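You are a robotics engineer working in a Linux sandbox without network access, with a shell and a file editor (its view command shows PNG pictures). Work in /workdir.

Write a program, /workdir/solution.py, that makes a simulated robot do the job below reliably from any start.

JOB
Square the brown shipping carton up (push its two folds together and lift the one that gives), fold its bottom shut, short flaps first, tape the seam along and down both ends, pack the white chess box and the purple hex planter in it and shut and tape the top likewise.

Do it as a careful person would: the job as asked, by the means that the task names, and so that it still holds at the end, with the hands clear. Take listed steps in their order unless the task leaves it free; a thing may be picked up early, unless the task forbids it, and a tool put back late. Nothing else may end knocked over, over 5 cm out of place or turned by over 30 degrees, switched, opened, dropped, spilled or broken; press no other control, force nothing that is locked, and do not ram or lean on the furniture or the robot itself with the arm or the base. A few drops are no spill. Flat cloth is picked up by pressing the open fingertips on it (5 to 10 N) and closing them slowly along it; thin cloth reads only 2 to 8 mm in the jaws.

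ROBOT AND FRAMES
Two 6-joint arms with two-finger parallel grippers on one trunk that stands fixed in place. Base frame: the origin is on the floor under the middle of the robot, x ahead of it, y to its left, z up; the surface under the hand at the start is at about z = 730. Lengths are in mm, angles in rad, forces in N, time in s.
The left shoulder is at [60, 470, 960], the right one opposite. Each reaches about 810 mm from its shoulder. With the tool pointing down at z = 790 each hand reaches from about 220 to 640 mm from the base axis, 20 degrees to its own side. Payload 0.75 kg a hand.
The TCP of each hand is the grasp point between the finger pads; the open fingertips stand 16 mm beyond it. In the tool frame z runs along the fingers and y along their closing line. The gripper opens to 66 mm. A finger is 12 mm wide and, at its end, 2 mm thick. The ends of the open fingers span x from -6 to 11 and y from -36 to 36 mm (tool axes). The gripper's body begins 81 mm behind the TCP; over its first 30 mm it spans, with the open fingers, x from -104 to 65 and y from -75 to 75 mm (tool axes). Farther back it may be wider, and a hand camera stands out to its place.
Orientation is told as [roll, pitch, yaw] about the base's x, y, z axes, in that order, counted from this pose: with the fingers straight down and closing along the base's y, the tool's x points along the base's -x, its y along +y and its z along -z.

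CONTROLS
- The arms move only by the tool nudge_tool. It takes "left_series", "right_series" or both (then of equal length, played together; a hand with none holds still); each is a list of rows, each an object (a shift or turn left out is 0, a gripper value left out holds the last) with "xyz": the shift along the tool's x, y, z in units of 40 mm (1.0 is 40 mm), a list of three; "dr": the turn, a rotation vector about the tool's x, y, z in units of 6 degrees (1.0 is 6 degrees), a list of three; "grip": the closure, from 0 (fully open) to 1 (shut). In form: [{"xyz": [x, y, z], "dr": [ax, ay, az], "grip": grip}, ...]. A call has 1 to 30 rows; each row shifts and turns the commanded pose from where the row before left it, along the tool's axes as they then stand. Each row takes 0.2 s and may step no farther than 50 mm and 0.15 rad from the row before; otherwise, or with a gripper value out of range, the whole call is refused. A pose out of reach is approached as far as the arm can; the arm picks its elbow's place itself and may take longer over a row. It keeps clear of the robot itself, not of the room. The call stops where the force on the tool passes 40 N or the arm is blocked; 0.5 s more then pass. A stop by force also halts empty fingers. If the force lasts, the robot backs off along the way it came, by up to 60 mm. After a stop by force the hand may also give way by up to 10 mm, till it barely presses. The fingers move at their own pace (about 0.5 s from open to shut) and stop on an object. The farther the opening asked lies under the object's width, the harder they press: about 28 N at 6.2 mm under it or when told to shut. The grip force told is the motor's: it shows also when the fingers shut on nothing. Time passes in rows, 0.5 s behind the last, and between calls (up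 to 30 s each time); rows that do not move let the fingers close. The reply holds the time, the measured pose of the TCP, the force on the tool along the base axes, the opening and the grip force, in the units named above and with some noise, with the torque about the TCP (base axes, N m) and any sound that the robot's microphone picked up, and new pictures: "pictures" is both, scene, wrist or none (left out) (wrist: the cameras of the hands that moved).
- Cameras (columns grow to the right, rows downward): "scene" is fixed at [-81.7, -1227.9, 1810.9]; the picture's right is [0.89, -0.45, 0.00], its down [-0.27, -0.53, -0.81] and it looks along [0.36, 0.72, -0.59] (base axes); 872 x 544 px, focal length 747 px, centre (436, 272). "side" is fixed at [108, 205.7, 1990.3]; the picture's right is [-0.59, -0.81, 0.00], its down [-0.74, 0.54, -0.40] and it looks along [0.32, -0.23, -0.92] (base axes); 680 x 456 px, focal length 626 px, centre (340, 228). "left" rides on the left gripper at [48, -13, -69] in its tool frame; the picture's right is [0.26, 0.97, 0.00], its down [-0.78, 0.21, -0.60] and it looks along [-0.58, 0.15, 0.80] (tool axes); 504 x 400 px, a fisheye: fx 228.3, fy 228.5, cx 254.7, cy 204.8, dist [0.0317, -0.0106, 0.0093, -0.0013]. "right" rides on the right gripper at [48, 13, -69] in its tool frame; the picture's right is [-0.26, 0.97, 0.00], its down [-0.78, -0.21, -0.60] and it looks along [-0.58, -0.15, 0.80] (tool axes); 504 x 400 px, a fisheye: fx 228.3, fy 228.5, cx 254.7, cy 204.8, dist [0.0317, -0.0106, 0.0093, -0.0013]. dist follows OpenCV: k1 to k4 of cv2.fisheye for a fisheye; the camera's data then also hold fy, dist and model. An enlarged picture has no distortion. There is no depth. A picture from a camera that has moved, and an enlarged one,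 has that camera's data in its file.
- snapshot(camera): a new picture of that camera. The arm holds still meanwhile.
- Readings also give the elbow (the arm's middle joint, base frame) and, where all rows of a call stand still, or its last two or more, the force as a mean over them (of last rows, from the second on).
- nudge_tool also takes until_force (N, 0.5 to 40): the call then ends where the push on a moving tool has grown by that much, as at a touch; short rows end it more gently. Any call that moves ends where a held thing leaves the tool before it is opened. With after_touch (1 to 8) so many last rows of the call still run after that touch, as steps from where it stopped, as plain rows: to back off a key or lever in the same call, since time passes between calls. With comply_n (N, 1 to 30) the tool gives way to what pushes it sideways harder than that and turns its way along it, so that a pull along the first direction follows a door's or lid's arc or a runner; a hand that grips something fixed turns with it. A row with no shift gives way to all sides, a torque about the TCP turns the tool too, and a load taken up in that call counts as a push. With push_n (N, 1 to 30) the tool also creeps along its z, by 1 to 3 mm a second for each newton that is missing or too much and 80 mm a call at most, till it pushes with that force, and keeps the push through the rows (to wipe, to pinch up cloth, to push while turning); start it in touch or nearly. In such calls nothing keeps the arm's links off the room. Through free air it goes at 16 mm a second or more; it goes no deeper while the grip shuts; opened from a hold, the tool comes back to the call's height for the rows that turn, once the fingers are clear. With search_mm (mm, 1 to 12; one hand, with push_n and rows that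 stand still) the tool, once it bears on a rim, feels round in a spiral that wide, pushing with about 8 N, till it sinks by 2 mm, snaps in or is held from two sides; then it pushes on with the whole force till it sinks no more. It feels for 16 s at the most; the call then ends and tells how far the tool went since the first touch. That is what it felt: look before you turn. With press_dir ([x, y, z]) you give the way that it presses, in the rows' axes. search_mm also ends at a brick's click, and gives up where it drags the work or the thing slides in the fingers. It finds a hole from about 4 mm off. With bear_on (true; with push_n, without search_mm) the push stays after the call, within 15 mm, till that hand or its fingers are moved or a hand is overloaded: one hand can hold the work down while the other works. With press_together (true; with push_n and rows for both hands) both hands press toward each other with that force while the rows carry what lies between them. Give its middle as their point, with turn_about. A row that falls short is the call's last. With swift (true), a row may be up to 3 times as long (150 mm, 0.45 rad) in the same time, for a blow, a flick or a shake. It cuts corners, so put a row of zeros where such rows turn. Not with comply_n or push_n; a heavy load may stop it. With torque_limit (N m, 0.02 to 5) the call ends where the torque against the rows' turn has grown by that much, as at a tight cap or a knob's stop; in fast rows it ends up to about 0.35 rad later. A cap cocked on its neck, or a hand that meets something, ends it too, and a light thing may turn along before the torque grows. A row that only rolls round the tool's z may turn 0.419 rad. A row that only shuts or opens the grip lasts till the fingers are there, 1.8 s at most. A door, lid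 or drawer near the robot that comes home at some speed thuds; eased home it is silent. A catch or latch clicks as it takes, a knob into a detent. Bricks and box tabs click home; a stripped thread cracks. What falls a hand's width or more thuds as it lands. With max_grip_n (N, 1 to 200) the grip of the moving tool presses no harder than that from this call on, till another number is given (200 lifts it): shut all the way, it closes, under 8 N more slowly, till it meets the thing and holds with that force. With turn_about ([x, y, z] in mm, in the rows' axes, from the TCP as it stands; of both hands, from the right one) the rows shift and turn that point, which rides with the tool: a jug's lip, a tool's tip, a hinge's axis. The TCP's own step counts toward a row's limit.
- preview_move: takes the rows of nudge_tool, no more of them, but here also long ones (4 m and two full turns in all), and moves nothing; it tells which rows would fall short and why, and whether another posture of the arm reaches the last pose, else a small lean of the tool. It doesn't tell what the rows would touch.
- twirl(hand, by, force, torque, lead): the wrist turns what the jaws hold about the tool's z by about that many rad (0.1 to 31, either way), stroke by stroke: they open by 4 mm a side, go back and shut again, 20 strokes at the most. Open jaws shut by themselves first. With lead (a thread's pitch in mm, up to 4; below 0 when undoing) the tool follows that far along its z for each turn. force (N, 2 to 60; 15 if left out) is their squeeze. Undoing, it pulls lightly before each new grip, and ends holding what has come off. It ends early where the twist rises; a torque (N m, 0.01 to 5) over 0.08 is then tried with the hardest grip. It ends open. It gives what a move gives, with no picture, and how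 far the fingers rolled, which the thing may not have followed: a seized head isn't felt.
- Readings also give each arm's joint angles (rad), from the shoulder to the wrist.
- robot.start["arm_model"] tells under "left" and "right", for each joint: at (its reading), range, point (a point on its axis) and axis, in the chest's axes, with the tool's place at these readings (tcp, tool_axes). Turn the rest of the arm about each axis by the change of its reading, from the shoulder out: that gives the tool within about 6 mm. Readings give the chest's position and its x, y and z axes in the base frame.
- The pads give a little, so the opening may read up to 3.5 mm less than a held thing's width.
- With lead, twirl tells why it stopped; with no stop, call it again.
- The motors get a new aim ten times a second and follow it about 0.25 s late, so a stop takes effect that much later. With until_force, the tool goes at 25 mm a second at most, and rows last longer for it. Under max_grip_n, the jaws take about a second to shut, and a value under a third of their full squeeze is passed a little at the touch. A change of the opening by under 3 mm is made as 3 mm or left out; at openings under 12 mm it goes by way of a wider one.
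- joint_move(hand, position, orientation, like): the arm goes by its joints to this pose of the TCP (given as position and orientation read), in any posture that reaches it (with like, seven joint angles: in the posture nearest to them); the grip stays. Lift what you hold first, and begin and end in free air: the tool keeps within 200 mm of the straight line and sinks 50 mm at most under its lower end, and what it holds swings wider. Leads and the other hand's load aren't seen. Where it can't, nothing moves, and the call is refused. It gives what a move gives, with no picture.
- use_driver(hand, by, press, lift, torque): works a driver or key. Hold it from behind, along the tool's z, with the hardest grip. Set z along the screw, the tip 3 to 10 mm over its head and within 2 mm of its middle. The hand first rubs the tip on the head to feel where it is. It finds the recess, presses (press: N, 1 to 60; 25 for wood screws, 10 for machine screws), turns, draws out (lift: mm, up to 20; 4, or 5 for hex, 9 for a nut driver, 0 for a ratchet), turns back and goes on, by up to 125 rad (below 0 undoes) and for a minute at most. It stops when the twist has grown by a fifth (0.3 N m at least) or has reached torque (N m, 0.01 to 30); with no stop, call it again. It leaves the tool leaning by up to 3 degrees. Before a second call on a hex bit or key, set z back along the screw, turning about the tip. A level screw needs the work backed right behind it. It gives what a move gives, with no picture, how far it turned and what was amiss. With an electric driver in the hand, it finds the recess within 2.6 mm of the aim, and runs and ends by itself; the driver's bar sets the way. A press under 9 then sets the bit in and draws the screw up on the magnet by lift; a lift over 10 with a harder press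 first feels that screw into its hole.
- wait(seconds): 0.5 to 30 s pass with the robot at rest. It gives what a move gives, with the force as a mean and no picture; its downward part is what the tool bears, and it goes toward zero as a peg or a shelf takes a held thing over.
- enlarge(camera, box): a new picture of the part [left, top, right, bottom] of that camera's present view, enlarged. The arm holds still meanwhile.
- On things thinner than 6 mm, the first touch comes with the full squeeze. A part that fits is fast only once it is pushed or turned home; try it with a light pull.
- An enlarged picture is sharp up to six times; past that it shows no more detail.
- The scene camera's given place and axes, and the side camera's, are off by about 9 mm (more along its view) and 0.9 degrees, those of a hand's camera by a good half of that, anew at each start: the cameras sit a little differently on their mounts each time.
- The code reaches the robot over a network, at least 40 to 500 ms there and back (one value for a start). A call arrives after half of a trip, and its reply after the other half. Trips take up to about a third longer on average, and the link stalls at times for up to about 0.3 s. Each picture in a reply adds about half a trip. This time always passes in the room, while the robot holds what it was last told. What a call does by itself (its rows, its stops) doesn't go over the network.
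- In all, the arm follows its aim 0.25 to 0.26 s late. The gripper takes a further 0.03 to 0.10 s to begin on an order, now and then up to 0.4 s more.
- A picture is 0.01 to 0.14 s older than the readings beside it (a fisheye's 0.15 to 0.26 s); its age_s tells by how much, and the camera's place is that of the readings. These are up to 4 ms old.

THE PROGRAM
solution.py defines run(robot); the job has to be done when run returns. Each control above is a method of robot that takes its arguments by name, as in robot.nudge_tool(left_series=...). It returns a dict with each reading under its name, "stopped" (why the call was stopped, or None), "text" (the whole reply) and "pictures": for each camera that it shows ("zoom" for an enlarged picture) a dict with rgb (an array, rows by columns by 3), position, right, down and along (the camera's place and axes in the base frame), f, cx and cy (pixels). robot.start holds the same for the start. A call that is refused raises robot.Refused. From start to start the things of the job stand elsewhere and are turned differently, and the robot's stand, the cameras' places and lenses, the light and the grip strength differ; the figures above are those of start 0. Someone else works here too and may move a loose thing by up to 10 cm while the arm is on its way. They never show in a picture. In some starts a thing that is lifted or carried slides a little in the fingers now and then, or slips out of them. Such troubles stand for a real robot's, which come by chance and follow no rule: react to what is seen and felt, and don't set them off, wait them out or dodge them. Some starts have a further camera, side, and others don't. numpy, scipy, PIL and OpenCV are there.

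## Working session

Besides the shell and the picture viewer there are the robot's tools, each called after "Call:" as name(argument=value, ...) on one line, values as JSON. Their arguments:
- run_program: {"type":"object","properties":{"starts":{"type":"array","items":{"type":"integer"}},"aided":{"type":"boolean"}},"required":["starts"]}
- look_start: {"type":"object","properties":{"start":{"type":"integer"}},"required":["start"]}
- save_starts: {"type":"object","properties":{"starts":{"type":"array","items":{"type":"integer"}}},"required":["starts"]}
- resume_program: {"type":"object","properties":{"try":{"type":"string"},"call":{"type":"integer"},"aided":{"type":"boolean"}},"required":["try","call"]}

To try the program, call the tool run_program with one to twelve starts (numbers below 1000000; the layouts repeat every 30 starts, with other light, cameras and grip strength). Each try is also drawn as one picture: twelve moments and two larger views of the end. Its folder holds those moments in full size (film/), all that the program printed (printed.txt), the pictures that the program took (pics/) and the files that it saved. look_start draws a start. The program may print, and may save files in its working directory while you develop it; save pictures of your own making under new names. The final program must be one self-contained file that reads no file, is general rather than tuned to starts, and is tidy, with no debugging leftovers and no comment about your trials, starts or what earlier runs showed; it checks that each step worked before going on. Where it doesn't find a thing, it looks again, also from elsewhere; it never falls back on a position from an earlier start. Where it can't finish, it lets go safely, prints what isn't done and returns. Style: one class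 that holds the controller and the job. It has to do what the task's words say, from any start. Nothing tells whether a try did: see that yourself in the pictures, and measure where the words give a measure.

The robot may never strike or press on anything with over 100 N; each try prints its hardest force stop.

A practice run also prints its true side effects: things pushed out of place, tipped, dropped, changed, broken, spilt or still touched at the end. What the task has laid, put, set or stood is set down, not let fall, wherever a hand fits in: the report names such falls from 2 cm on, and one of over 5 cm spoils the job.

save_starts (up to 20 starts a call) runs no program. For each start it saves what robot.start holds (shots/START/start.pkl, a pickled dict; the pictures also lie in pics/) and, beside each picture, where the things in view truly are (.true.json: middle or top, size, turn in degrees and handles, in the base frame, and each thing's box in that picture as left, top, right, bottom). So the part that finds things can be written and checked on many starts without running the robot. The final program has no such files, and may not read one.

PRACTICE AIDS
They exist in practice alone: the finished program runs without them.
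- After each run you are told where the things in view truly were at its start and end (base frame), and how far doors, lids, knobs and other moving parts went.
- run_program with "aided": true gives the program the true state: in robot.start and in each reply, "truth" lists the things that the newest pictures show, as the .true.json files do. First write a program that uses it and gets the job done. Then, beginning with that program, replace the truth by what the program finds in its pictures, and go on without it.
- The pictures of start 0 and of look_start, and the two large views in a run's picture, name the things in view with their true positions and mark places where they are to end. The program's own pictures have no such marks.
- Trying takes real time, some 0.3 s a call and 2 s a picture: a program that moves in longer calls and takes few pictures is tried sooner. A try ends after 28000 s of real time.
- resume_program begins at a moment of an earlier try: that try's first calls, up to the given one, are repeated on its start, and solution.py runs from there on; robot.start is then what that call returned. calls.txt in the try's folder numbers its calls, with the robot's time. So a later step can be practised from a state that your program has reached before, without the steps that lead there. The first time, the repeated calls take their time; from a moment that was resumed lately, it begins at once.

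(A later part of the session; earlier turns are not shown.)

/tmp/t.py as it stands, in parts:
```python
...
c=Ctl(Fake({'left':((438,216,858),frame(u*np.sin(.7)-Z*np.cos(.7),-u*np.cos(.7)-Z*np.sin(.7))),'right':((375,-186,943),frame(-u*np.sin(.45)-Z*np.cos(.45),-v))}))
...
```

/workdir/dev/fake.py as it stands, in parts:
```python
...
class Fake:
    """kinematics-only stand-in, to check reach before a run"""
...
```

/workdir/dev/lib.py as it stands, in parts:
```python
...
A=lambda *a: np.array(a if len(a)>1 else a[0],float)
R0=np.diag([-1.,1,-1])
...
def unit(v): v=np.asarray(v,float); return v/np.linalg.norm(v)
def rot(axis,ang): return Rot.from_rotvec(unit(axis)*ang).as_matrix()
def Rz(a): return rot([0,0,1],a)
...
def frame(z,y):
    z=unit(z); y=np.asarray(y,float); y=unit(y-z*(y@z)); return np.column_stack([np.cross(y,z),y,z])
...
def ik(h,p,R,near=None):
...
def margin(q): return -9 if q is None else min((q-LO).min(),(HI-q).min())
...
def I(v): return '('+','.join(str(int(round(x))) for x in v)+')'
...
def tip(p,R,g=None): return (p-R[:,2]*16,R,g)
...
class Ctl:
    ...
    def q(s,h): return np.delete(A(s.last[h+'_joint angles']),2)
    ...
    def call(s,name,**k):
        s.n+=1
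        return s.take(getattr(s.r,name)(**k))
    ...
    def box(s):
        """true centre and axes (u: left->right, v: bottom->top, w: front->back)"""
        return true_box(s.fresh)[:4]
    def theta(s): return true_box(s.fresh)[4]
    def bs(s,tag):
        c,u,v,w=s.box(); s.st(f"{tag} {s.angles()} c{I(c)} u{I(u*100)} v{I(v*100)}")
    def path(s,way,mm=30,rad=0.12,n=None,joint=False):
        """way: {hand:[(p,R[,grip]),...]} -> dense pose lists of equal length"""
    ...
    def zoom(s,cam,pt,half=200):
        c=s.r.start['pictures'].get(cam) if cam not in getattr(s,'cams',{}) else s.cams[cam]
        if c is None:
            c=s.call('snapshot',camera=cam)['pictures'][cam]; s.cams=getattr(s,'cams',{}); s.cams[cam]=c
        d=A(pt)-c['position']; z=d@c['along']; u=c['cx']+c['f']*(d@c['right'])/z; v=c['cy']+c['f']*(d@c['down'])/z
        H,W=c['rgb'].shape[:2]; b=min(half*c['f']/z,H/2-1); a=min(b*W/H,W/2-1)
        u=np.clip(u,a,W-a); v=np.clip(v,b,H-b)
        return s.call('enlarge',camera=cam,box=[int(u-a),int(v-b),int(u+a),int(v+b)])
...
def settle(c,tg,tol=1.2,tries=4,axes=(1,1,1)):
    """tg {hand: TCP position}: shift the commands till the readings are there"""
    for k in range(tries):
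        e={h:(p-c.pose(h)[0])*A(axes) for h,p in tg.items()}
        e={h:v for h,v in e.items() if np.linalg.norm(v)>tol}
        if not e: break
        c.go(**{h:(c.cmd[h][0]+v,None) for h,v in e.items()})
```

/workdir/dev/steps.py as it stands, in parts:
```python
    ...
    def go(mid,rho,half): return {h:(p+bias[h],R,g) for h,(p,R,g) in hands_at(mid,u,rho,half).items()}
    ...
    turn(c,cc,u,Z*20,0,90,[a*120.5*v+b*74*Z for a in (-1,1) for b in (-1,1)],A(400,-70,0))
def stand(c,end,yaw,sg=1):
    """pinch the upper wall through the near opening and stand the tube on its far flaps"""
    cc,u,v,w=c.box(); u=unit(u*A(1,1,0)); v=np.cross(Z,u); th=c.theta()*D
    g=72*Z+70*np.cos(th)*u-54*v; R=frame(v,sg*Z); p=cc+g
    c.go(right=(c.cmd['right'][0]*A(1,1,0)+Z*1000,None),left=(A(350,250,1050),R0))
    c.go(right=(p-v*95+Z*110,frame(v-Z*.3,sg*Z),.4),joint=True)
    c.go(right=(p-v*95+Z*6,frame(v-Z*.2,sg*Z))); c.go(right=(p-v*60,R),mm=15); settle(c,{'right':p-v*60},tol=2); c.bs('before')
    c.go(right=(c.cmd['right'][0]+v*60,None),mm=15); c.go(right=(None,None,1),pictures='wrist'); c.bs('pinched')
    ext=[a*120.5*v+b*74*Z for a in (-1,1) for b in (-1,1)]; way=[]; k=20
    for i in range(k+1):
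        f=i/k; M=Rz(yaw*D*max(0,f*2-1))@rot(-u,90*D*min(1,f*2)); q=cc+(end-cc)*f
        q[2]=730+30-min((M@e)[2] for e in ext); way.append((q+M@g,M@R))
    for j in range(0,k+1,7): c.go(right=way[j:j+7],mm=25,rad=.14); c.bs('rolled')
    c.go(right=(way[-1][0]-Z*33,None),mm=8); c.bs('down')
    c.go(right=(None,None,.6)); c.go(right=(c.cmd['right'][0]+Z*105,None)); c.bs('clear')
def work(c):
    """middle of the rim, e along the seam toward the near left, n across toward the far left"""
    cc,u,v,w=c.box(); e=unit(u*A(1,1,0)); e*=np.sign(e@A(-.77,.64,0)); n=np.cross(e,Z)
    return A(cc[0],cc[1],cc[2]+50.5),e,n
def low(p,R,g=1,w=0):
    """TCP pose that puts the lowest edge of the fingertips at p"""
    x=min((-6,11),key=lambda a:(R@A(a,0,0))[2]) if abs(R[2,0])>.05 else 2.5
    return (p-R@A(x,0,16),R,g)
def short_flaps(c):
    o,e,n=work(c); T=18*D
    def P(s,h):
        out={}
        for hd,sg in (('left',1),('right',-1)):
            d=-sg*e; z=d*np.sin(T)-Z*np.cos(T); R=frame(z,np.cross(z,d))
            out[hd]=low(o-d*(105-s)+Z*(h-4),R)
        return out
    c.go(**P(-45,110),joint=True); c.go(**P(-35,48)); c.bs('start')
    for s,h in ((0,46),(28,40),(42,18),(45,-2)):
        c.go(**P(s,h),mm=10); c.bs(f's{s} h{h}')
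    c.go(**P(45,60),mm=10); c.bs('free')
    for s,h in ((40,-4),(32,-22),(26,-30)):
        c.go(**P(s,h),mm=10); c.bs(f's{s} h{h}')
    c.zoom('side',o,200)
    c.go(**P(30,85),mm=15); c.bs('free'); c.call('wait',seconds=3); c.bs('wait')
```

```bash
cd /workdir; cat dev/fake.py; echo -----; cat /tmp/t.py; echo ----; cat tools/lg; echo ----; cat tools/mont.py; ls runs; ls runs/024_start2; cat runs/024_start2/calls.txt | cut -c1-200
```

```text
from lib import *
class Fake:
    """kinematics-only stand-in, to check reach before a run"""
    class Refused(Exception): pass
    def __init__(s,poses,truth=None):
        s.P={h:(A(p),R) for h,(p,R) in poses.items()}; s.t=0; s.start=s.reply(); s.start['pictures']={}
    def reply(s):
        r={'clock':s.t,'stopped':None,'text':'','pictures':{}}
        for h,(p,R) in s.P.items():
            r.update({h+'_position':p,h+'_orientation':to_rpy(R),h+'_force':[0,0,0],h+'_torque':[0,0,0],h+'_width':0,h+'_joint angles':np.insert(ik(h,p,R),2,0)})
        return r
    def nudge_tool(s,left_series=None,right_series=None,**k):
        for h,L in (('left',left_series),('right',right_series)):
            for row in L or []:
                p,R=s.P[h]; s.P[h]=(p+R@A(row['xyz'])*40,R@Rot.from_rotvec(A(row['dr'])*6*D).as_matrix())
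        s.t+=.5+.2*len(left_series or right_series); return s.reply()
    def wait(s,**k): return s.reply()
-----
import sys; sys.path.insert(0,'/workdir/dev')
from steps import *; from fake import Fake
u=unit(A(-.11,-.99,0)); v=np.cross(Z,u)
c=Ctl(Fake({'left':((438,216,858),frame(u*np.sin(.7)-Z*np.cos(.7),-u*np.cos(.7)-Z*np.sin(.7))),'right':((375,-186,943),frame(-u*np.sin(.45)-Z*np.cos(.45),-v))}))
c.box=lambda:(A(406,-55,803),u,v,Z); c.theta=lambda:85; c.bs=lambda t:print(t,I(c.cmd['left'][0]),c.q('left'),I(c.cmd['right'][0]),c.q('right')); c.zoom=lambda *a:0
stand(c,A(375,-70,0),-124,-1)
c.box=lambda:(A(375,-70,850),A(-.77,.64,0),-Z,Z); short_flaps(c)
----
#!/bin/bash
d=$(ls -d /workdir/runs/${1:-}* | tail -1); cat $d/log.txt
----
#!/usr/bin/env python3
"""mont.py RUN [pattern ...] [-c cols] [-w cellwidth]: montage of a run's pictures -> view/a.png"""
import sys, glob, os, re
from PIL import Image, ImageDraw
a=sys.argv[1:]; cols=3; w=480; out='view/a.png'; pats=[]; lo=-1; hi=1e9
while a:
    x=a.pop(0)
    if x=='-c': cols=int(a.pop(0))
    elif x=='-w': w=int(a.pop(0))
    elif x=='-o': out=a.pop(0)
    elif x=='-r': lo=int(a.pop(0)); hi=int(a.pop(0))
    else: pats.append(x)
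run=pats.pop(0)
d=sorted(glob.glob('/workdir/runs/*'))[-1] if run=='L' else sorted(glob.glob(f'/workdir/runs/{run}*'))[0]
fs=[]
for p in pats or ['']:
    fs+=sorted(glob.glob(f'{d}/{p}') if '/' in p else glob.glob(f'{d}/pics/*{p}*.png'))
def num(f):
    m=re.match(r'\d+',os.path.basename(f)); return int(m.group()) if m else 0
fs=[f for f in fs if lo<=num(f)<=hi]
ims=[Image.open(f).convert('RGB') for f in fs]
ims=[i.resize((w,int(i.height*w/i.width)),Image.LANCZOS) for i in ims]
h=max(i.height for i in ims); rows=(len(ims)+cols-1)//cols
W=Image.new('RGB',(w*min(cols,len(ims)),h*rows))
for j,(f,i) in enumerate(zip(fs,ims)):
    ImageDraw.Draw(i).text((3,2),os.path.basename(f)[:-4],fill=(255,255,0))
    W.paste(i,((j%cols)*w,(j//cols)*h))
W.save('/workdir/'+out); print(d,len(fs),W.size)
003_start0
004_start0
005_start29
006_start29
007_start29
008_start29
009_start2
010_start2
011_start29
012_start2
013_start2
013_start29
014_start2
015_start2
016_start0
017_start0
018_start0
019_start0
020_start0
021_start0
022_start0
023_start2
024_start2
025_start2
calls.txt
film
film.png
log.txt
pics
printed.txt
solution.py
1 3.3 s nudge_tool
2 4.5 s nudge_tool
3 5.5 s nudge_tool
4 6.5 s nudge_tool
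5 7.6 s nudge_tool
6 8.6 s nudge_tool
7 9.6 s nudge_tool
8 10.6 s nudge_tool
9 11.6 s nudge_tool
10 12.6 s nudge_tool
11 13.6 s nudge_tool
12 14.7 s nudge_tool
13 15.7 s nudge_tool
14 16.7 s nudge_tool
15 17.7 s nudge_tool
16 18.7 s nudge_tool
17 19.9 s nudge_tool
18 21.1 s nudge_tool
19 22.5 s nudge_tool
20 23.9 s nudge_tool
21 26.1 s nudge_tool
22 28.3 s nudge_tool
23 30.3 s nudge_tool
24 31.9 s nudge_tool
25 35.1 s nudge_tool
26 36.7 s nudge_tool
27 38.1 s nudge_tool
28 39.5 s nudge_tool
29 40.9 s nudge_tool
30 42.4 s nudge_tool
31 42.6 s enlarge
32 46.0 s nudge_tool
33 48.6 s nudge_tool
34 52.4 s wait
```

Call:
resume_program(try="024_start2", call=34, aided=true)

```text
start 2: the program crashed; ended at 98 s after 23 calls; force stops 0; side effects: none; picture: runs/026_start2/film.png
truly, at the start (base frame, mm): brown shipping carton middle [385.0, -88.0, 732.0], turned -100.0 degrees; white chess box middle [536.0, 98.0, 749.0], turned -46.0 degrees; brown shipping carton inside top [341.0, -80.0, 803.0], turned -100.0 degrees; purple hex planter middle [477.0, 228.0, 751.0], turned -63.0 degrees; brown shipping carton back wall middle [361.0, -225.0, 741.0], turned to 178.0 degrees (shut 90.0, open 0.0); brown shipping carton back bottom flap middle [276.0, -211.0, 741.0], turned to 0.0 degrees (shut 90.0, open 0.0); brown shipping carton back top flap middle [447.0, -240.0, 741.0], turned to 0.0 degrees (shut 90.0, open 0.0); brown shipping carton right bottom flap middle [274.0, -246.0, 734.0], turned to -0.0 degrees (shut 90.0, open 0.0); brown shipping carton left wall middle [391.0, -53.0, 738.0], turned to 2.0 degrees (shut 90.0, open 0.0); brown shipping carton front bottom flap middle [300.0, -73.0, 732.0], turned to 0.0 degrees (shut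 90.0, open 0.0); brown shipping carton front top flap middle [470.0, -102.0, 732.0], turned to 0.0 degrees (shut 90.0, open 0.0); brown shipping carton left bottom flap middle [310.0, -39.0, 738.0], turned to 0.0 degrees (shut 90.0, open 0.0); brown shipping carton left top flap middle [472.0, -67.0, 738.0], turned to 0.0 degrees (shut 90.0, open 0.0); carton leaflet middle [779.0, -173.0, 863.0], turned -94.0 degrees
truly, at the end (base frame, mm): brown shipping carton middle [453.0, -212.0, 732.0], turned 137.0 degrees; white chess box middle [560.0, 122.0, 749.0], turned -21.0 degrees; brown shipping carton inside top [483.0, -180.0, 803.0], turned 137.0 degrees; purple hex planter middle [477.0, 228.0, 751.0], turned -63.0 degrees; brown shipping carton back wall middle [377.0, -140.0, 828.0], turned to 138.5 degrees (shut 90.0, open 0.0); brown shipping carton left wall middle [492.0, -249.0, 782.0], turned to 41.5 degrees (shut 90.0, open 0.0); brown shipping carton back bottom flap middle [432.0, -81.0, 847.0], turned to -31.2 degrees (shut 90.0, open 0.0); brown shipping carton right wall middle [337.0, -103.0, 779.0], turned to 41.5 degrees (shut 90.0, open 0.0); brown shipping carton left top flap middle [436.0, -309.0, 782.0], turned to -1.0 degrees (shut 90.0, open 0.0); brown shipping carton left bottom flap middle [549.0, -189.0, 781.0], turned to 0.2 degrees (shut 90.0, open 0.0); brown shipping carton back top flap middle [317.0, -203.0, 828.0], turned to 0.4 degrees (shut 90.0, open 0.0); brown shipping carton right bottom flap middle [394.0, -43.0, 779.0], turned to 0.7 degrees (shut 90.0, open 0.0); brown shipping carton right top flap middle [281.0, -163.0, 779.0], turned to 0.7 degrees (shut 90.0, open 0.0); brown shipping carton front top flap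 middle [394.0, -275.0, 732.0], turned to 1.1 degrees (shut 90.0, open 0.0); brown shipping carton front bottom flap middle [512.0, -149.0, 732.0], turned to 0.5 degrees (shut 90.0, open 0.0); carton leaflet middle [779.0, -173.0, 863.0], turned -94.0 degrees
truly, parts that move: brown shipping carton back wall turns from 90 (shut) to 0 (open) degrees: 178 at the start, 94 to 178 on the way, 138.5 at the end; brown shipping carton back bottom flap turns from 90 (shut) to 0 (open) degrees: 0 at the start, -54.4 to 0 on the way, -31.2 at the end; brown shipping carton back top flap turns from 90 (shut) to 0 (open) degrees: 0 at the start, 0 to 0.4 on the way, 0.4 at the end; brown shipping carton right bottom flap turns from 90 (shut) to 0 (open) degrees: -0 at the start, -0 to 0.8 on the way, 0.7 at the end; brown shipping carton left wall turns from 90 (shut) to 0 (open) degrees: 2 at the start, 2 to 86 on the way, 41.5 at the end; brown shipping carton front bottom flap turns from 90 (shut) to 0 (open) degrees: 0 at the start, 0 to 0.7 on the way, 0.5 at the end; brown shipping carton front top flap turns from 90 (shut) to 0 (open) degrees: 0 at the start, 0 to 6.6 on the way, 1.1 at the end; brown shipping carton left bottom flap turns from 90 (shut) to 0 (open) degrees: 0 at the start, 0 to 0.2 on the way, 0.2 at the end
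Traceback (most recent call last):
  File "solution.py", line 4, in run
    c=Ctl(robot); c.call('snapshot',camera='side'); stand(c,A(375,-70,0),-124,-1); c.zoom('scene',A(400,-70,850),250); short_flaps(c)
                                                                                                                       ~~~~~~~~~~~^^^
  File "/workdir/dev/steps.py", line 98, in short_flaps
    c.go(**P(s,h),mm=10); c.bs(f's{s} h{h}')
    ~~~~^^^^^^^^^^^^^^^^
  File "/workdir/dev/lib.py", line 140, in go
    if margin(q)<0.01 or np.abs(q-q0).max()>1.0: raise RuntimeError(f'{h} cannot reach {I(t[0])} z{I(t[1][:,2]*100)} q={q} from {q0}')
                                                 ^^^^^^^^^^^^^^^^^^^^^^^^^^^^^^^^^^^^^^^^^^^^^^^^^^^^^^^^^^^^^^^^^^^^^^^^^^^^^^^^^^^^^
RuntimeError: left cannot reach (352,-117,886) z(22,-21,-95) q=None from [ 1.15  1.06  0.44 -0.12  1.36 -2.74]
```

```bash
cd /workdir; tools/lg
```

```text
SHORT ["right hand out of reach, approached as far as the arm can: row 4 (row 4: the arm would meet the robot's body; short by 4.0 mm and 0.0 rad)"]
SHORT ["right hand out of reach, approached as far as the arm can: row 1 (row 1: the arm would meet the robot's body; short by 13.0 mm and 0.052 rad)"]
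SHORT ["right hand out of reach, approached as far as the arm can: row 1 (row 1: the arm would meet the robot's body; short by 19.0 mm and 0.0 rad)"]
SHORT ["right hand out of reach, approached as far as the arm can: row 1 (row 1: the arm would meet the robot's body; short by 20.0 mm and 0.0 rad)"]
SHORT ["right hand out of reach, approached as far as the arm can: row 1 (row 1: the arm would meet the robot's body; short by 18.0 mm and 0.0 rad)"]
SHORT ["right hand out of reach, approached as far as the arm can: row 1 (row 1: the arm would meet the robot's body; short by 20.0 mm and 0.0 rad)"]
[9 t=66.5] before w85 B[0 -0 0 0] T[1 0 ? -0] c(406,-55,803) u(-11,-99,0) v(99,-11,0) |l p(348,250,1048) e(-2,0,-2) F(2,0,-4) |r p(264,-43,901) e(0,0,0) F(-1,-12,15) 
[11 t=69.4] pinched w84 B[0 -0 0 -8] T[1 0 1 -0] c(406,-54,803) u(-11,-99,0) v(99,-11,0) |l p(348,250,1048) e(-2,0,-2) F(2,-1,-2) |r p(323,-48,895) e(-1,2,-6) F(-1,-1,5) 
[12 t=73.1] rolled w86 B[0 -0 0 -18] T[1 -0 7 -0] c(441,-49,857) u(-5,-100,-7) v(84,0,-55) |l p(348,250,1048) e(-2,0,-2) F(2,-1,-2) |r p(425,-73,975) e(3,-4,-12) F(-7,-10,0) 
[13 t=76.7] rolled w25 B[0 -0 0 -54] T[-2 1 4 -0] c(493,-65,828) u(-67,-74,0) v(58,-52,-63) |l p(348,250,1049) e(-2,0,-1) F(1,0,-2) |r p(430,-115,913) e(-3,4,-22) F(11,12,1) 
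[14 t=80.3] rolled w23 B[0 -0 0 -46] T[-2 1 4 -0] c(371,-185,832) u(-76,64,0) v(-47,-56,-69) |l p(348,250,1049) e(-2,0,-1) F(1,-1,-2) |r p(325,-123,917) e(2,-2,-18) F(9,9,1) 
[15 t=82.2] down w15 B[0 -0 0 -52] T[-3 1 4 -0] c(365,-192,818) u(-75,66,0) v(-51,-59,-62) |l p(348,250,1049) e(-2,0,-1) F(0,0,0) |r p(324,-120,894) e(0,1,-7) F(1,2,5) 
[17 t=85.4] clear w38 B[0 1 1 -31] T[-1 1 1 0] c(396,-174,792) u(-68,67,-31) v(-71,-71,3) |l p(348,250,1050) e(-2,0,0) F(2,0,-1) |r p(321,-123,983) e(-2,-3,-23) F(0,0,-5) 
[22 t=96.1] start w42 B[0 1 0 -31] T[-1 1 1 0] c(415,-176,780) u(-73,69,0) v(-69,-73,0) |l p(313,-82,897) e(0,-1,6) F(0,-2,3) |r p(517,-272,877) e(1,-1,-14) F(2,1,4) 
[23 t=97.8] s0 h46 w42 B[0 1 0 -31] T[-1 1 1 0] c(415,-176,780) u(-73,69,0) v(-69,-73,0) |l p(338,-103,889) e(-1,1,-1) F(-8,20,-2) |r p(488,-248,864) e(-3,-1,-26) F(14,5,-3) 
```

View /workdir/runs/026_start2/film.png

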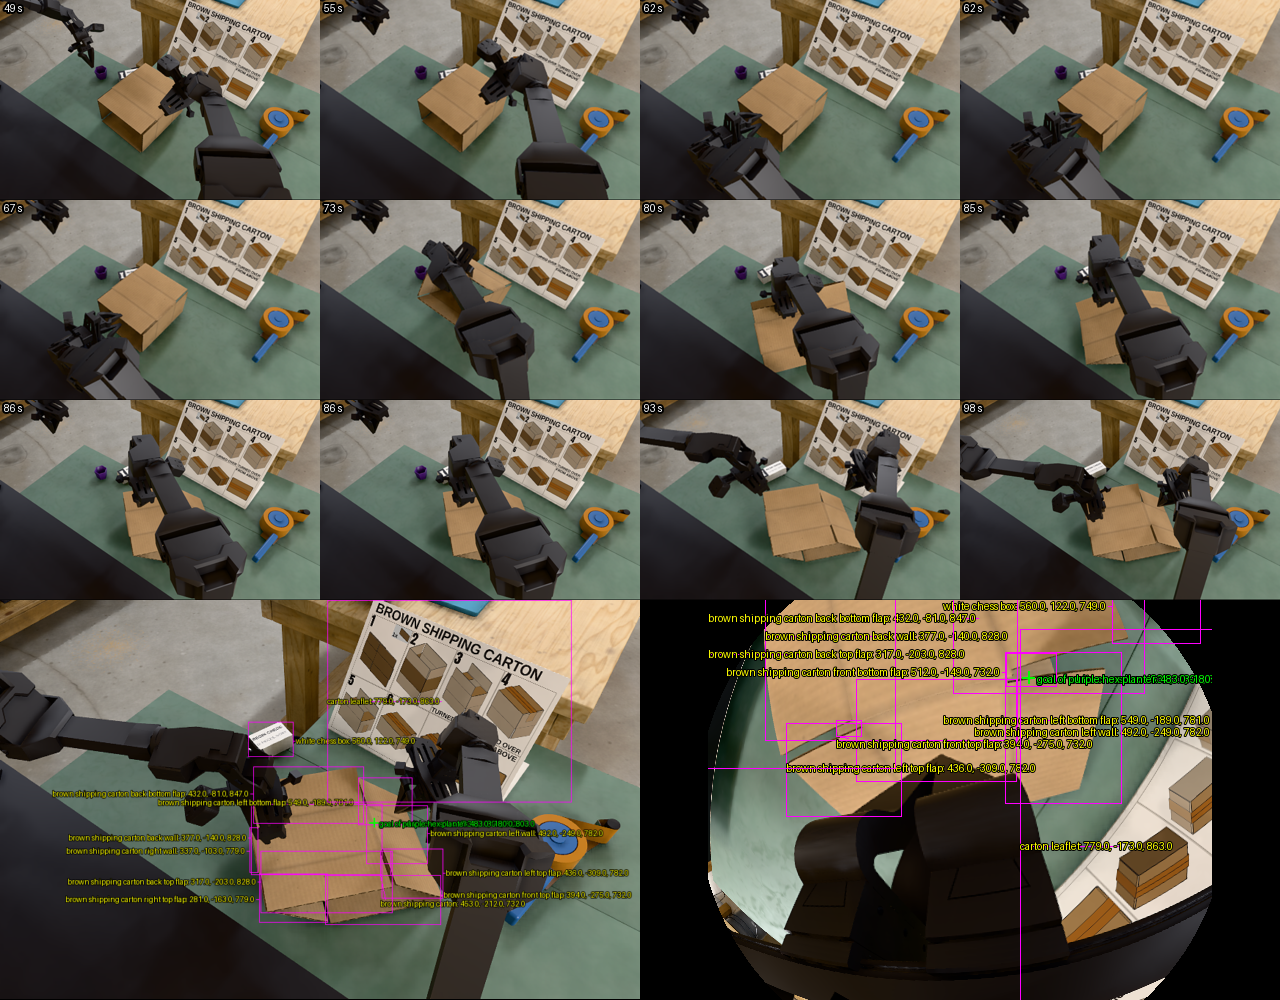

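```bash
cd /workdir
python3 - <<'E'
import re
s=open('dev/steps.py').read()
a=s.index('def stand('); b=s.index('def work(')
s=s[:a]+'''def stand(c,end,yaw,sg=1):
    """pinch the upper wall through the near opening and stand the tube on its far flaps"""
    cc,u,v,w=c.box(); u=unit(u*A(1,1,0)); v=np.cross(Z,u); th=c.theta()*D
    edge=cc+72*Z+70*np.cos(th)*u-120.5*v
    def hook(s,h,t):
        z=v*np.cos(t)-Z*np.sin(t); up=v*np.sin(t)+Z*np.cos(t)
        return (edge+v*s+Z*h-z*16+up*33,frame(z,sg*up),0)
    c.go(right=(c.cmd['right'][0]*A(1,1,0)+Z*1000,None),left=(A(350,250,1050),R0))
    c.go(right=hook(-18,70,.8),joint=True)
    c.go(right=hook(-18,-22,.7),mm=20); settle(c,{'right':hook(-18,-22,.7)[0]},tol=2); c.bs('before')
    bias=c.cmd['right'][0]-hook(-18,-22,.7)[0]
    c.go(right=[(p+bias,R) for p,R,g in (hook(10,-25,.6),hook(45,-26,.42),hook(80,-25,.25))],mm=15); c.bs('in')
    c.go(right=(None,None,1),pictures='wrist'); c.bs('pinched')
    g=edge-cc+v*72; R=frame(v,sg*Z)
    ext=[a*120.5*v+b*74*Z for a in (-1,1) for b in (-1,1)]; way=[]; k=20
    for i in range(2,k+1):
        f=i/k; M=Rz(yaw*D*max(0,f*2-1))@rot(-u,90*D*min(1,f*2)); q=cc+(end-cc)*f
        q[2]=730+30-min((M@e)[2] for e in ext); way.append((q+M@g,M@R))
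    for j in range(0,len(way),7): c.go(right=way[j:j+7],mm=25,rad=.14); c.bs('rolled')
    c.go(right=(way[-1][0]-Z*33,None),mm=8); c.bs('down')
    c.go(right=(None,None,.6)); c.go(right=(c.cmd['right'][0]+Z*105,None)); c.bs('clear')
'''+s[b:]
open('dev/steps.py','w').write(s)
E
python3 /tmp/t.py
```

```text
before (350,250,1050) [ 0.65  0.01  1.59 -0.    1.54  0.65] (277,-47,889) [ 1.43  0.52  1.67 -0.98  1.16  0.48]
in (350,250,1050) [ 0.65  0.01  1.59 -0.    1.54  0.65] (358,-56,886) [ 1.33  0.7   1.67 -1.48  1.31  0.77]
pinched (350,250,1050) [ 0.65  0.01  1.59 -0.    1.54  0.65] (358,-56,886) [ 1.33  0.7   1.67 -1.48  1.31  0.77]
rolled (350,250,1050) [ 0.65  0.01  1.59 -0.    1.54  0.65] (446,-73,966) [ 0.89  0.6   1.03 -0.27  1.35 -0.53]
rolled (350,250,1050) [ 0.65  0.01  1.59 -0.    1.54  0.65] (404,-135,929) [0.77 0.47 1.35 0.   1.33 0.39]
rolled (350,250,1050) [ 0.65  0.01  1.59 -0.    1.54  0.65] (324,-121,929) [0.92 0.33 1.57 0.   1.25 1.63]
down (350,250,1050) [ 0.65  0.01  1.59 -0.    1.54  0.65] (324,-121,896) [0.92 0.37 1.62 0.   1.15 1.63]
clear (350,250,1050) [ 0.65  0.01  1.59 -0.    1.54  0.65] (324,-121,1001) [0.92 0.27 1.4  0.   1.47 1.63]
start (268,19,962) [ 1.2   0.32  1.5  -0.17  1.05 -2.57] (482,-159,962) [0.52 0.72 0.84 0.3  1.69 1.24]
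s0 h46 (295,-3,960) [ 1.16  0.43  1.34 -0.16  1.1  -2.62] (455,-137,960) [0.59 0.66 0.94 0.3  1.63 1.28]
s28 h40 (316,-21,954) [ 1.14  0.52  1.21 -0.15  1.13 -2.65] (434,-119,954) [0.64 0.63 1.02 0.3  1.57 1.32]
s42 h18 (327,-30,932) [ 1.13  0.58  1.17 -0.15  1.1  -2.66] (423,-110,932) [0.66 0.63 1.1  0.31 1.49 1.32]
s45 h-2 (329,-32,912) [ 1.12  0.61  1.19 -0.15  1.05 -2.66] (421,-108,912) [0.67 0.64 1.15 0.31 1.43 1.31]
free (329,-32,974) [ 1.12  0.57  1.05 -0.14  1.24 -2.68] (421,-108,974) [0.67 0.61 0.99 0.31 1.61 1.36]
s40 h-4 (326,-29,910) [ 1.13  0.6   1.23 -0.15  1.04 -2.65] (424,-111,910) [0.66 0.64 1.14 0.31 1.43 1.3 ]
s32 h-22 (319,-24,892) [ 1.13  0.59  1.3  -0.16  0.97 -2.63] (431,-116,892) [0.64 0.67 1.16 0.31 1.4  1.27]
s26 h-30 (315,-20,884) [ 1.14  0.58  1.35 -0.17  0.94 -2.62] (435,-120,884) [0.63 0.68 1.16 0.31 1.38 1.26]
free (318,-23,999) [ 1.14  0.51  1.07 -0.14  1.28 -2.68] (432,-117,999) [0.64 0.63 0.88 0.31 1.71 1.37]
wait (318,-23,999) [ 1.14  0.51  1.07 -0.14  1.28 -2.68] (432,-117,999) [0.64 0.63 0.88 0.31 1.71 1.37]
```

Call:
resume_program(try="024_start2", call=34, aided=true)

```text
start 2: the program ran to its end; ended at 110 s after 30 calls; force stops 0; side effects: order carton back bottom is still touched; order carton left bottom is still touched; order carton front bottom is still touched; picture: runs/027_start2/film.png
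truly, at the start (base frame, mm): brown shipping carton middle [385.0, -88.0, 732.0], turned -100.0 degrees; white chess box middle [536.0, 98.0, 749.0], turned -46.0 degrees; brown shipping carton inside top [341.0, -80.0, 803.0], turned -100.0 degrees; purple hex planter middle [477.0, 228.0, 751.0], turned -63.0 degrees; brown shipping carton back wall middle [361.0, -225.0, 741.0], turned to 178.0 degrees (shut 90.0, open 0.0); brown shipping carton back bottom flap middle [276.0, -211.0, 741.0], turned to 0.0 degrees (shut 90.0, open 0.0); brown shipping carton back top flap middle [447.0, -240.0, 741.0], turned to 0.0 degrees (shut 90.0, open 0.0); brown shipping carton right bottom flap middle [274.0, -246.0, 734.0], turned to -0.0 degrees (shut 90.0, open 0.0); brown shipping carton left wall middle [391.0, -53.0, 738.0], turned to 2.0 degrees (shut 90.0, open 0.0); brown shipping carton front bottom flap middle [300.0, -73.0, 732.0], turned to 0.0 degrees (shut 90.0, open 0.0); brown shipping carton front top flap middle [470.0, -102.0, 732.0], turned to 0.0 degrees (shut 90.0, open 0.0); brown shipping carton left bottom flap middle [310.0, -39.0, 738.0], turned to 0.0 degrees (shut 90.0, open 0.0); brown shipping carton left top flap middle [472.0, -67.0, 738.0], turned to 0.0 degrees (shut 90.0, open 0.0); carton leaflet middle [779.0, -173.0, 863.0], turned -94.0 degrees
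truly, at the end (base frame, mm): brown shipping carton middle [434.0, -38.0, 926.0], turned -171.0 degrees; white chess box middle [541.0, 104.0, 749.0], turned -41.0 degrees; brown shipping carton inside top [447.0, -109.0, 970.0], turned -171.0 degrees; purple hex planter middle [477.0, 228.0, 751.0], turned -63.0 degrees; brown shipping carton left bottom flap middle [495.0, -75.0, 1005.0], turned to 1.5 degrees (shut 90.0, open 0.0); brown shipping carton front bottom flap middle [439.0, -38.0, 1012.0], turned to -0.2 degrees (shut 90.0, open 0.0); brown shipping carton left wall middle [490.0, -76.0, 922.0], turned to 36.7 degrees (shut 90.0, open 0.0); brown shipping carton right bottom flap middle [286.0, -105.0, 1018.0], turned to 1.4 degrees (shut 90.0, open 0.0); brown shipping carton back bottom flap middle [342.0, -142.0, 1018.0], turned to -1.2 degrees (shut 90.0, open 0.0); brown shipping carton right wall middle [280.0, -105.0, 936.0], turned to 36.7 degrees (shut 90.0, open 0.0); brown shipping carton back wall middle [336.0, -142.0, 932.0], turned to 143.3 degrees (shut 90.0, open 0.0); brown shipping carton front top flap middle [429.0, -41.0, 840.0], turned to 4.6 degrees (shut 90.0, open 0.0); brown shipping carton right top flap middle [275.0, -104.0, 853.0], turned to 0.1 degrees (shut 90.0, open 0.0); brown shipping carton left top flap middle [486.0, -76.0, 840.0], turned to -1.7 degrees (shut 90.0, open 0.0); brown shipping carton back top flap middle [331.0, -142.0, 846.0], turned to -0.6 degrees (shut 90.0, open 0.0); carton leaflet middle [779.0, -173.0, 863.0], turned -94.0 degrees
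truly, parts that move: brown shipping carton back wall turns from 90 (shut) to 0 (open) degrees: 178 at the start, 94.6 to 178 on the way, 143.3 at the end; brown shipping carton back bottom flap turns from 90 (shut) to 0 (open) degrees: 0 at the start, -11.4 to 1.5 on the way, -1.2 at the end; brown shipping carton back top flap turns from 90 (shut) to 0 (open) degrees: 0 at the start, -0.6 to 0.1 on the way, -0.6 at the end; brown shipping carton right bottom flap turns from 90 (shut) to 0 (open) degrees: -0 at the start, -0 to 4.5 on the way, 1.4 at the end; brown shipping carton left wall turns from 90 (shut) to 0 (open) degrees: 2 at the start, 2 to 85.4 on the way, 36.7 at the end; brown shipping carton front bottom flap turns from 90 (shut) to 0 (open) degrees: 0 at the start, -2.5 to 0 on the way, -0.2 at the end; brown shipping carton front top flap turns from 90 (shut) to 0 (open) degrees: 0 at the start, -0.1 to 17.3 on the way, 4.6 at the end; brown shipping carton left bottom flap turns from 90 (shut) to 0 (open) degrees: 0 at the start, 0 to 5.1 on the way, 1.5 at the end
```

```bash
cd /workdir; tools/lg
```

```text
[5 t=61.3] before w85 B[0 -0 0 0] T[1 0 ? -0] c(406,-55,803) u(-11,-99,0) v(99,-11,0) |l p(348,251,1047) e(-2,1,-3) F(1,0,-2) |r p(277,-46,889) e(8,1,8) F(0,1,4) 
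[6 t=63.3] in w85 B[0 -0 0 0] T[1 0 ? -0] c(406,-55,803) u(-11,-99,0) v(99,-11,0) |l p(348,251,1047) e(-2,1,-3) F(1,-1,-2) |r p(353,-57,883) e(3,-1,5) F(-2,-6,4) 
[7 t=64.7] pinched w85 B[0 -0 0 -11] T[1 0 0 -0] c(407,-54,804) u(-12,-99,0) v(99,-12,-1) |l p(348,250,1047) e(-2,0,-3) F(2,-1,-3) |r p(357,-56,892) e(6,1,14) F(-1,-2,7) 
[8 t=69.0] rolled w83 B[0 -0 0 2] T[1 0 1 -0] c(390,-34,903) u(-10,-99,-11) v(29,8,-96) |l p(348,250,1048) e(-2,0,-2) F(2,-1,-2) |r p(446,-77,969) e(0,-3,3) F(-10,-12,-4) 
[9 t=72.5] rolled w83 B[0 -0 0 2] T[1 0 1 -0] c(408,-55,882) u(-94,-35,-5) v(2,8,-100) |l p(348,250,1048) e(-2,0,-2) F(1,-1,-1) |r p(408,-138,924) e(5,-3,-5) F(10,8,-2) 
[10 t=75.4] rolled w83 B[0 -0 0 2] T[1 0 1 -0] c(391,-86,876) u(-74,67,1) v(-1,1,-100) |l p(348,250,1049) e(-2,0,-1) F(2,-1,-2) |r p(328,-123,925) e(4,-2,-4) F(8,10,-1) 
[11 t=77.2] down w83 B[0 -0 0 2] T[1 0 1 -0] c(394,-85,857) u(-74,67,1) v(1,3,-100) |l p(348,250,1049) e(-2,0,-1) F(1,0,-2) |r p(328,-122,904) e(5,-1,8) F(2,1,1) 
[13 t=80.0] clear w82 B[0 -0 0 1] T[1 0 1 0] c(394,-82,851) u(-73,69,0) v(0,0,-100) |l p(348,250,1049) e(-2,0,-1) F(3,0,0) |r p(326,-126,993) e(2,-5,-8) F(2,0,-5) 
[18 t=90.5] start w82 B[0 -0 0 1] T[1 0 1 0] c(394,-82,851) u(-73,69,0) v(0,0,-100) |l p(291,13,969) e(-2,-1,6) F(1,-2,4) |r p(496,-182,955) e(1,-5,-8) F(14,7,1) 
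[19 t=92.1] s0 h46 w66 B[5 4 0 1] T[1 0 1 0] c(386,-91,851) u(-89,45,0) v(0,0,-100) |l p(315,-8,961) e(-3,2,0) F(-6,12,-2) |r p(478,-161,956) e(8,-8,-5) F(18,7,2) 
[20 t=93.5] s28 h40 w39 B[4 4 -1 -1] T[1 0 1 0] c(398,-80,851) u(-99,11,0) v(0,0,-100) |l p(336,-27,956) e(-3,2,1) F(-7,13,-2) |r p(458,-141,948) e(8,-7,-6) F(16,9,2) 
[21 t=94.9] s42 h18 w30 B[3 4 -1 -2] T[1 0 0 -0] c(399,-83,851) u(-100,3,0) v(0,0,-100) |l p(344,-38,935) e(-5,1,2) F(-9,14,0) |r p(450,-134,932) e(11,-10,-1) F(15,6,3) 
[22 t=96.3] s45 h-2 w25 B[3 4 -1 -2] T[1 0 -0 -1] c(397,-88,851) u(-100,-5,0) v(0,0,-100) |l p(349,-43,922) e(-2,-2,9) F(0,-1,4) |r p(448,-132,920) e(11,-9,7) F(7,2,4) 
[23 t=98.5] free w25 B[2 3 -1 -2] T[1 0 -0 -1] c(385,-94,894) u(-99,-10,7) v(-6,-4,-100) |l p(349,-40,966) e(-2,1,-9) F(-4,6,-6) |r p(443,-131,963) e(6,-9,-12) F(1,-1,-5) 
[24 t=100.7] s40 h-4 w25 B[2 2 -0 -1] T[1 0 1 -1] c(394,-98,854) u(-99,-14,0) v(2,-11,-99) |l p(348,-39,909) e(0,-1,-2) F(5,-9,2) |r p(446,-128,921) e(5,-2,10) F(1,1,6) 
[25 t=101.9] s32 h-22 w26 B[2 2 -0 -1] T[-5 0 8 -1] c(393,-92,853) u(-99,-14,0) v(1,-9,-100) |l p(345,-33,890) e(4,-1,-3) F(8,-14,2) |r p(447,-126,913) e(0,5,20) F(-2,0,13) 
[26 t=102.9] s26 h-30 w31 B[2 2 -2 -1] T[-12 0 17 -1] c(396,-90,850) u(-99,-14,0) v(1,-6,-100) |l p(346,-28,886) e(8,0,1) F(8,-12,2) |r p(452,-130,909) e(1,5,24) F(0,1,15) 
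[29 t=106.2] free w37 B[2 1 -0 -1] T[-2 0 5 -1] c(385,-91,927) u(-99,-15,7) v(-7,-1,-100) |l p(340,-30,987) e(0,1,-13) F(-2,4,-4) |r p(454,-139,989) e(5,-6,-11) F(1,-1,-5) 
[30 t=110.0] wait w37 B[2 1 -0 -1] T[-2 0 5 -1] c(385,-90,929) u(-99,-15,6) v(-6,0,-100) |l p(340,-30,989) e(0,1,-11) F(-2,4,-4) |r p(454,-139,991) e(6,-6,-9) F(0,-1,-5) 
```

```bash
cd /workdir
python3 - <<'E'
s=open('dev/steps.py').read()
s=s[:s.index('def short_flaps(')]+'''def best(h,p,z,y):
    return max((frame(z,s*y) for s in (1,-1)),key=lambda R:margin(ik(h,p,R)))
def ramp(c,h,hinge,d,way,tag=''):
    """way: (inward, above rim, tilt) of the fingertips; d: inward"""
    def P(s,hh,t,sg):
        z=-d*np.sin(t*D)-Z*np.cos(t*D); y=d*np.cos(t*D)-Z*np.sin(t*D)
        return tip(hinge+d*s+Z*hh,frame(z,sg*y),1)
    sg=max((1,-1),key=lambda sg:min(margin(ik(h,*P(*w,sg)[:2])) for w in way))
    p,R,g=P(*way[0],sg)
    c.go(**{h:(c.cmd[h][0]*A(1,1,0)+Z*max(c.cmd[h][0][2],p[2]+50),None)})
    c.go(**{h:(p+Z*50,R,g)},joint=True); c.go(**{h:(p,R)}); settle(c,{h:p},tol=2); bias=c.cmd[h][0]-p; c.bs('start')
    for w in way[1:]:
        p,R,g=P(*w,sg); c.go(**{h:(p+bias,R)},mm=10); c.bs(f'{w}')
def short_flaps(c):
    for sg in (1,-1):
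        o,e,n=work(c)
        ramp(c,'right',o+sg*e*105-Z*4,-sg*e,[(-50,66,45),(-30,54,45),(-6,50,45),(17,41,45),(36,25,40),(45,10,25),(48,-2,10),(48,70,10)])
        c.call('wait',seconds=3); c.bs('wait'); c.zoom('scene',o,200)
'''
open('dev/steps.py','w').write(s)
E
cat > solution.py <<'E'
import sys; sys.path.insert(0,'/workdir/dev')
from steps import *
def run(robot):
    c=Ctl(robot); c.call('snapshot',camera='side'); short_flaps(c)
E
cat > /tmp/t.py <<'E'
import sys; sys.path.insert(0,'/workdir/dev')
from steps import *; from fake import Fake
c=Ctl(Fake({'left':((350,250,1050),R0),'right':((326,-126,993),R0)}))
c.theta=lambda:85; c.bs=lambda t:print(t,I(c.cmd['left'][0]),c.q('left'),I(c.cmd['right'][0]),c.q('right')); c.zoom=lambda *a:0
c.box=lambda:(A(394,-82,851),A(-.73,.69,0),-Z,Z); short_flaps(c)
E
python3 /tmp/t.py; rm -f log.txt
```

```text
start (350,250,1050) [ 0.65  0.01  1.59 -0.    1.54  0.65] (290,17,975) [ 0.86  0.6   1.17  0.8   1.4  -0.1 ]
(-30, 54, 45) (350,250,1050) [ 0.65  0.01  1.59 -0.    1.54  0.65] (304,3,963) [ 0.83  0.6   1.2   0.8   1.4  -0.16]
(-6, 50, 45) (350,250,1050) [ 0.65  0.01  1.59 -0.    1.54  0.65] (322,-14,959) [ 0.78  0.61  1.21  0.8   1.42 -0.2 ]
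(17, 41, 45) (350,250,1050) [ 0.65  0.01  1.59 -0.    1.54  0.65] (338,-29,950) [ 0.73  0.62  1.21  0.79  1.44 -0.24]
(36, 25, 40) (350,250,1050) [ 0.65  0.01  1.59 -0.    1.54  0.65] (351,-42,935) [ 0.72  0.63  1.22  0.7   1.42 -0.24]
(45, 10, 25) (350,250,1050) [ 0.65  0.01  1.59 -0.    1.54  0.65] (355,-45,922) [ 0.8   0.6   1.2   0.45  1.36 -0.11]
(48, -2, 10) (350,250,1050) [ 0.65  0.01  1.59 -0.    1.54  0.65] (355,-45,911) [0.9  0.61 1.18 0.18 1.34 0.05]
(48, 70, 10) (350,250,1050) [ 0.65  0.01  1.59 -0.    1.54  0.65] (355,-45,983) [0.9  0.57 0.99 0.17 1.56 0.08]
wait (350,250,1050) [ 0.65  0.01  1.59 -0.    1.54  0.65] (355,-45,983) [0.9  0.57 0.99 0.17 1.56 0.08]
start (350,250,1050) [ 0.65  0.01  1.59 -0.    1.54  0.65] (498,-181,975) [ 0.86  0.59  1.17 -0.79  1.46  0.17]
(-30, 54, 45) (350,250,1050) [ 0.65  0.01  1.59 -0.    1.54  0.65] (484,-167,963) [ 0.89  0.61  1.19 -0.79  1.47  0.22]
(-6, 50, 45) (350,250,1050) [ 0.65  0.01  1.59 -0.    1.54  0.65] (466,-150,959) [ 0.94  0.62  1.18 -0.78  1.5   0.25]
(17, 41, 45) (350,250,1050) [ 0.65  0.01  1.59 -0.    1.54  0.65] (450,-135,950) [ 0.98  0.64  1.17 -0.77  1.52  0.29]
(36, 25, 40) (350,250,1050) [ 0.65  0.01  1.59 -0.    1.54  0.65] (437,-122,935) [ 0.99  0.65  1.17 -0.69  1.49  0.3 ]
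(45, 10, 25) (350,250,1050) [ 0.65  0.01  1.59 -0.    1.54  0.65] (433,-119,922) [ 0.92  0.61  1.18 -0.44  1.41  0.19]
(48, -2, 10) (350,250,1050) [ 0.65  0.01  1.59 -0.    1.54  0.65] (433,-119,911) [ 0.82  0.6   1.19 -0.18  1.35  0.05]
(48, 70, 10) (350,250,1050) [ 0.65  0.01  1.59 -0.    1.54  0.65] (433,-119,983) [ 0.82  0.57  1.01 -0.17  1.57  0.01]
wait (350,250,1050) [ 0.65  0.01  1.59 -0.    1.54  0.65] (433,-119,983) [ 0.82  0.57  1.01 -0.17  1.57  0.01]
```

Call:
resume_program(try="027_start2", call=13, aided=true)

```text
start 2: the program ran to its end; ended at 67 s after 34 calls; force stops 0; side effects: none; picture: runs/028_start2/film.png
truly, at the start (base frame, mm): brown shipping carton middle [385.0, -88.0, 732.0], turned -100.0 degrees; white chess box middle [536.0, 98.0, 749.0], turned -46.0 degrees; brown shipping carton inside top [341.0, -80.0, 803.0], turned -100.0 degrees; purple hex planter middle [477.0, 228.0, 751.0], turned -63.0 degrees; brown shipping carton back wall middle [361.0, -225.0, 741.0], turned to 178.0 degrees (shut 90.0, open 0.0); brown shipping carton back bottom flap middle [276.0, -211.0, 741.0], turned to 0.0 degrees (shut 90.0, open 0.0); brown shipping carton back top flap middle [447.0, -240.0, 741.0], turned to 0.0 degrees (shut 90.0, open 0.0); brown shipping carton right bottom flap middle [274.0, -246.0, 734.0], turned to -0.0 degrees (shut 90.0, open 0.0); brown shipping carton left wall middle [391.0, -53.0, 738.0], turned to 2.0 degrees (shut 90.0, open 0.0); brown shipping carton front bottom flap middle [300.0, -73.0, 732.0], turned to 0.0 degrees (shut 90.0, open 0.0); brown shipping carton front top flap middle [470.0, -102.0, 732.0], turned to 0.0 degrees (shut 90.0, open 0.0); brown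 shipping carton left bottom flap middle [310.0, -39.0, 738.0], turned to 0.0 degrees (shut 90.0, open 0.0); brown shipping carton left top flap middle [472.0, -67.0, 738.0], turned to 0.0 degrees (shut 90.0, open 0.0); carton leaflet middle [779.0, -173.0, 863.0], turned -94.0 degrees
truly, at the end (base frame, mm): brown shipping carton middle [395.0, -77.0, 732.0], turned -98.0 degrees; white chess box middle [536.0, 98.0, 749.0], turned -46.0 degrees; brown shipping carton inside top [351.0, -71.0, 803.0], turned -98.0 degrees; purple hex planter middle [477.0, 228.0, 751.0], turned -63.0 degrees; brown shipping carton left wall middle [400.0, -42.0, 738.0], turned to 2.0 degrees (shut 90.0, open 0.0); brown shipping carton left bottom flap middle [319.0, -31.0, 738.0], turned to 0.1 degrees (shut 90.0, open 0.0); brown shipping carton left top flap middle [482.0, -53.0, 738.0], turned to 0.1 degrees (shut 90.0, open 0.0); brown shipping carton back wall middle [376.0, -215.0, 741.0], turned to 178.0 degrees (shut 90.0, open 0.0); brown shipping carton front bottom flap middle [310.0, -65.0, 732.0], turned to 0.0 degrees (shut 90.0, open 0.0); brown shipping carton back bottom flap middle [291.0, -204.0, 741.0], turned to 0.0 degrees (shut 90.0, open 0.0); brown shipping carton front top flap middle [481.0, -89.0, 732.0], turned to 0.0 degrees (shut 90.0, open 0.0); brown shipping carton back top flap middle [462.0, -227.0, 741.0], turned to 0.0 degrees (shut 90.0, open 0.0); brown shipping carton right bottom flap middle [290.0, -239.0, 734.0], turned to 0.2 degrees (shut 90.0, open 0.0); carton leaflet middle [779.0, -173.0, 863.0], turned -94.0 degrees; blue tape gun middle [618.0, -498.0, 759.0], turned -11.0 degrees
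truly, parts that move: brown shipping carton back wall turns from 90 (shut) to 0 (open) degrees: 178 at the start, 178 to 178 on the way, 178 at the end; brown shipping carton back bottom flap turns from 90 (shut) to 0 (open) degrees: 0 at the start, 0 to 0 on the way, 0 at the end; brown shipping carton back top flap turns from 90 (shut) to 0 (open) degrees: 0 at the start, 0 to 0 on the way, 0 at the end; brown shipping carton right bottom flap turns from 90 (shut) to 0 (open) degrees: -0 at the start, -0 to 0.2 on the way, 0.2 at the end; brown shipping carton left wall turns from 90 (shut) to 0 (open) degrees: 2 at the start, 2 to 2 on the way, 2 at the end; brown shipping carton front bottom flap turns from 90 (shut) to 0 (open) degrees: 0 at the start, 0 to 0 on the way, 0 at the end; brown shipping carton front top flap turns from 90 (shut) to 0 (open) degrees: 0 at the start, 0 to 0 on the way, 0 at the end; brown shipping carton left bottom flap turns from 90 (shut) to 0 (open) degrees: 0 at the start, 0 to 0.1 on the way, 0.1 at the end
```

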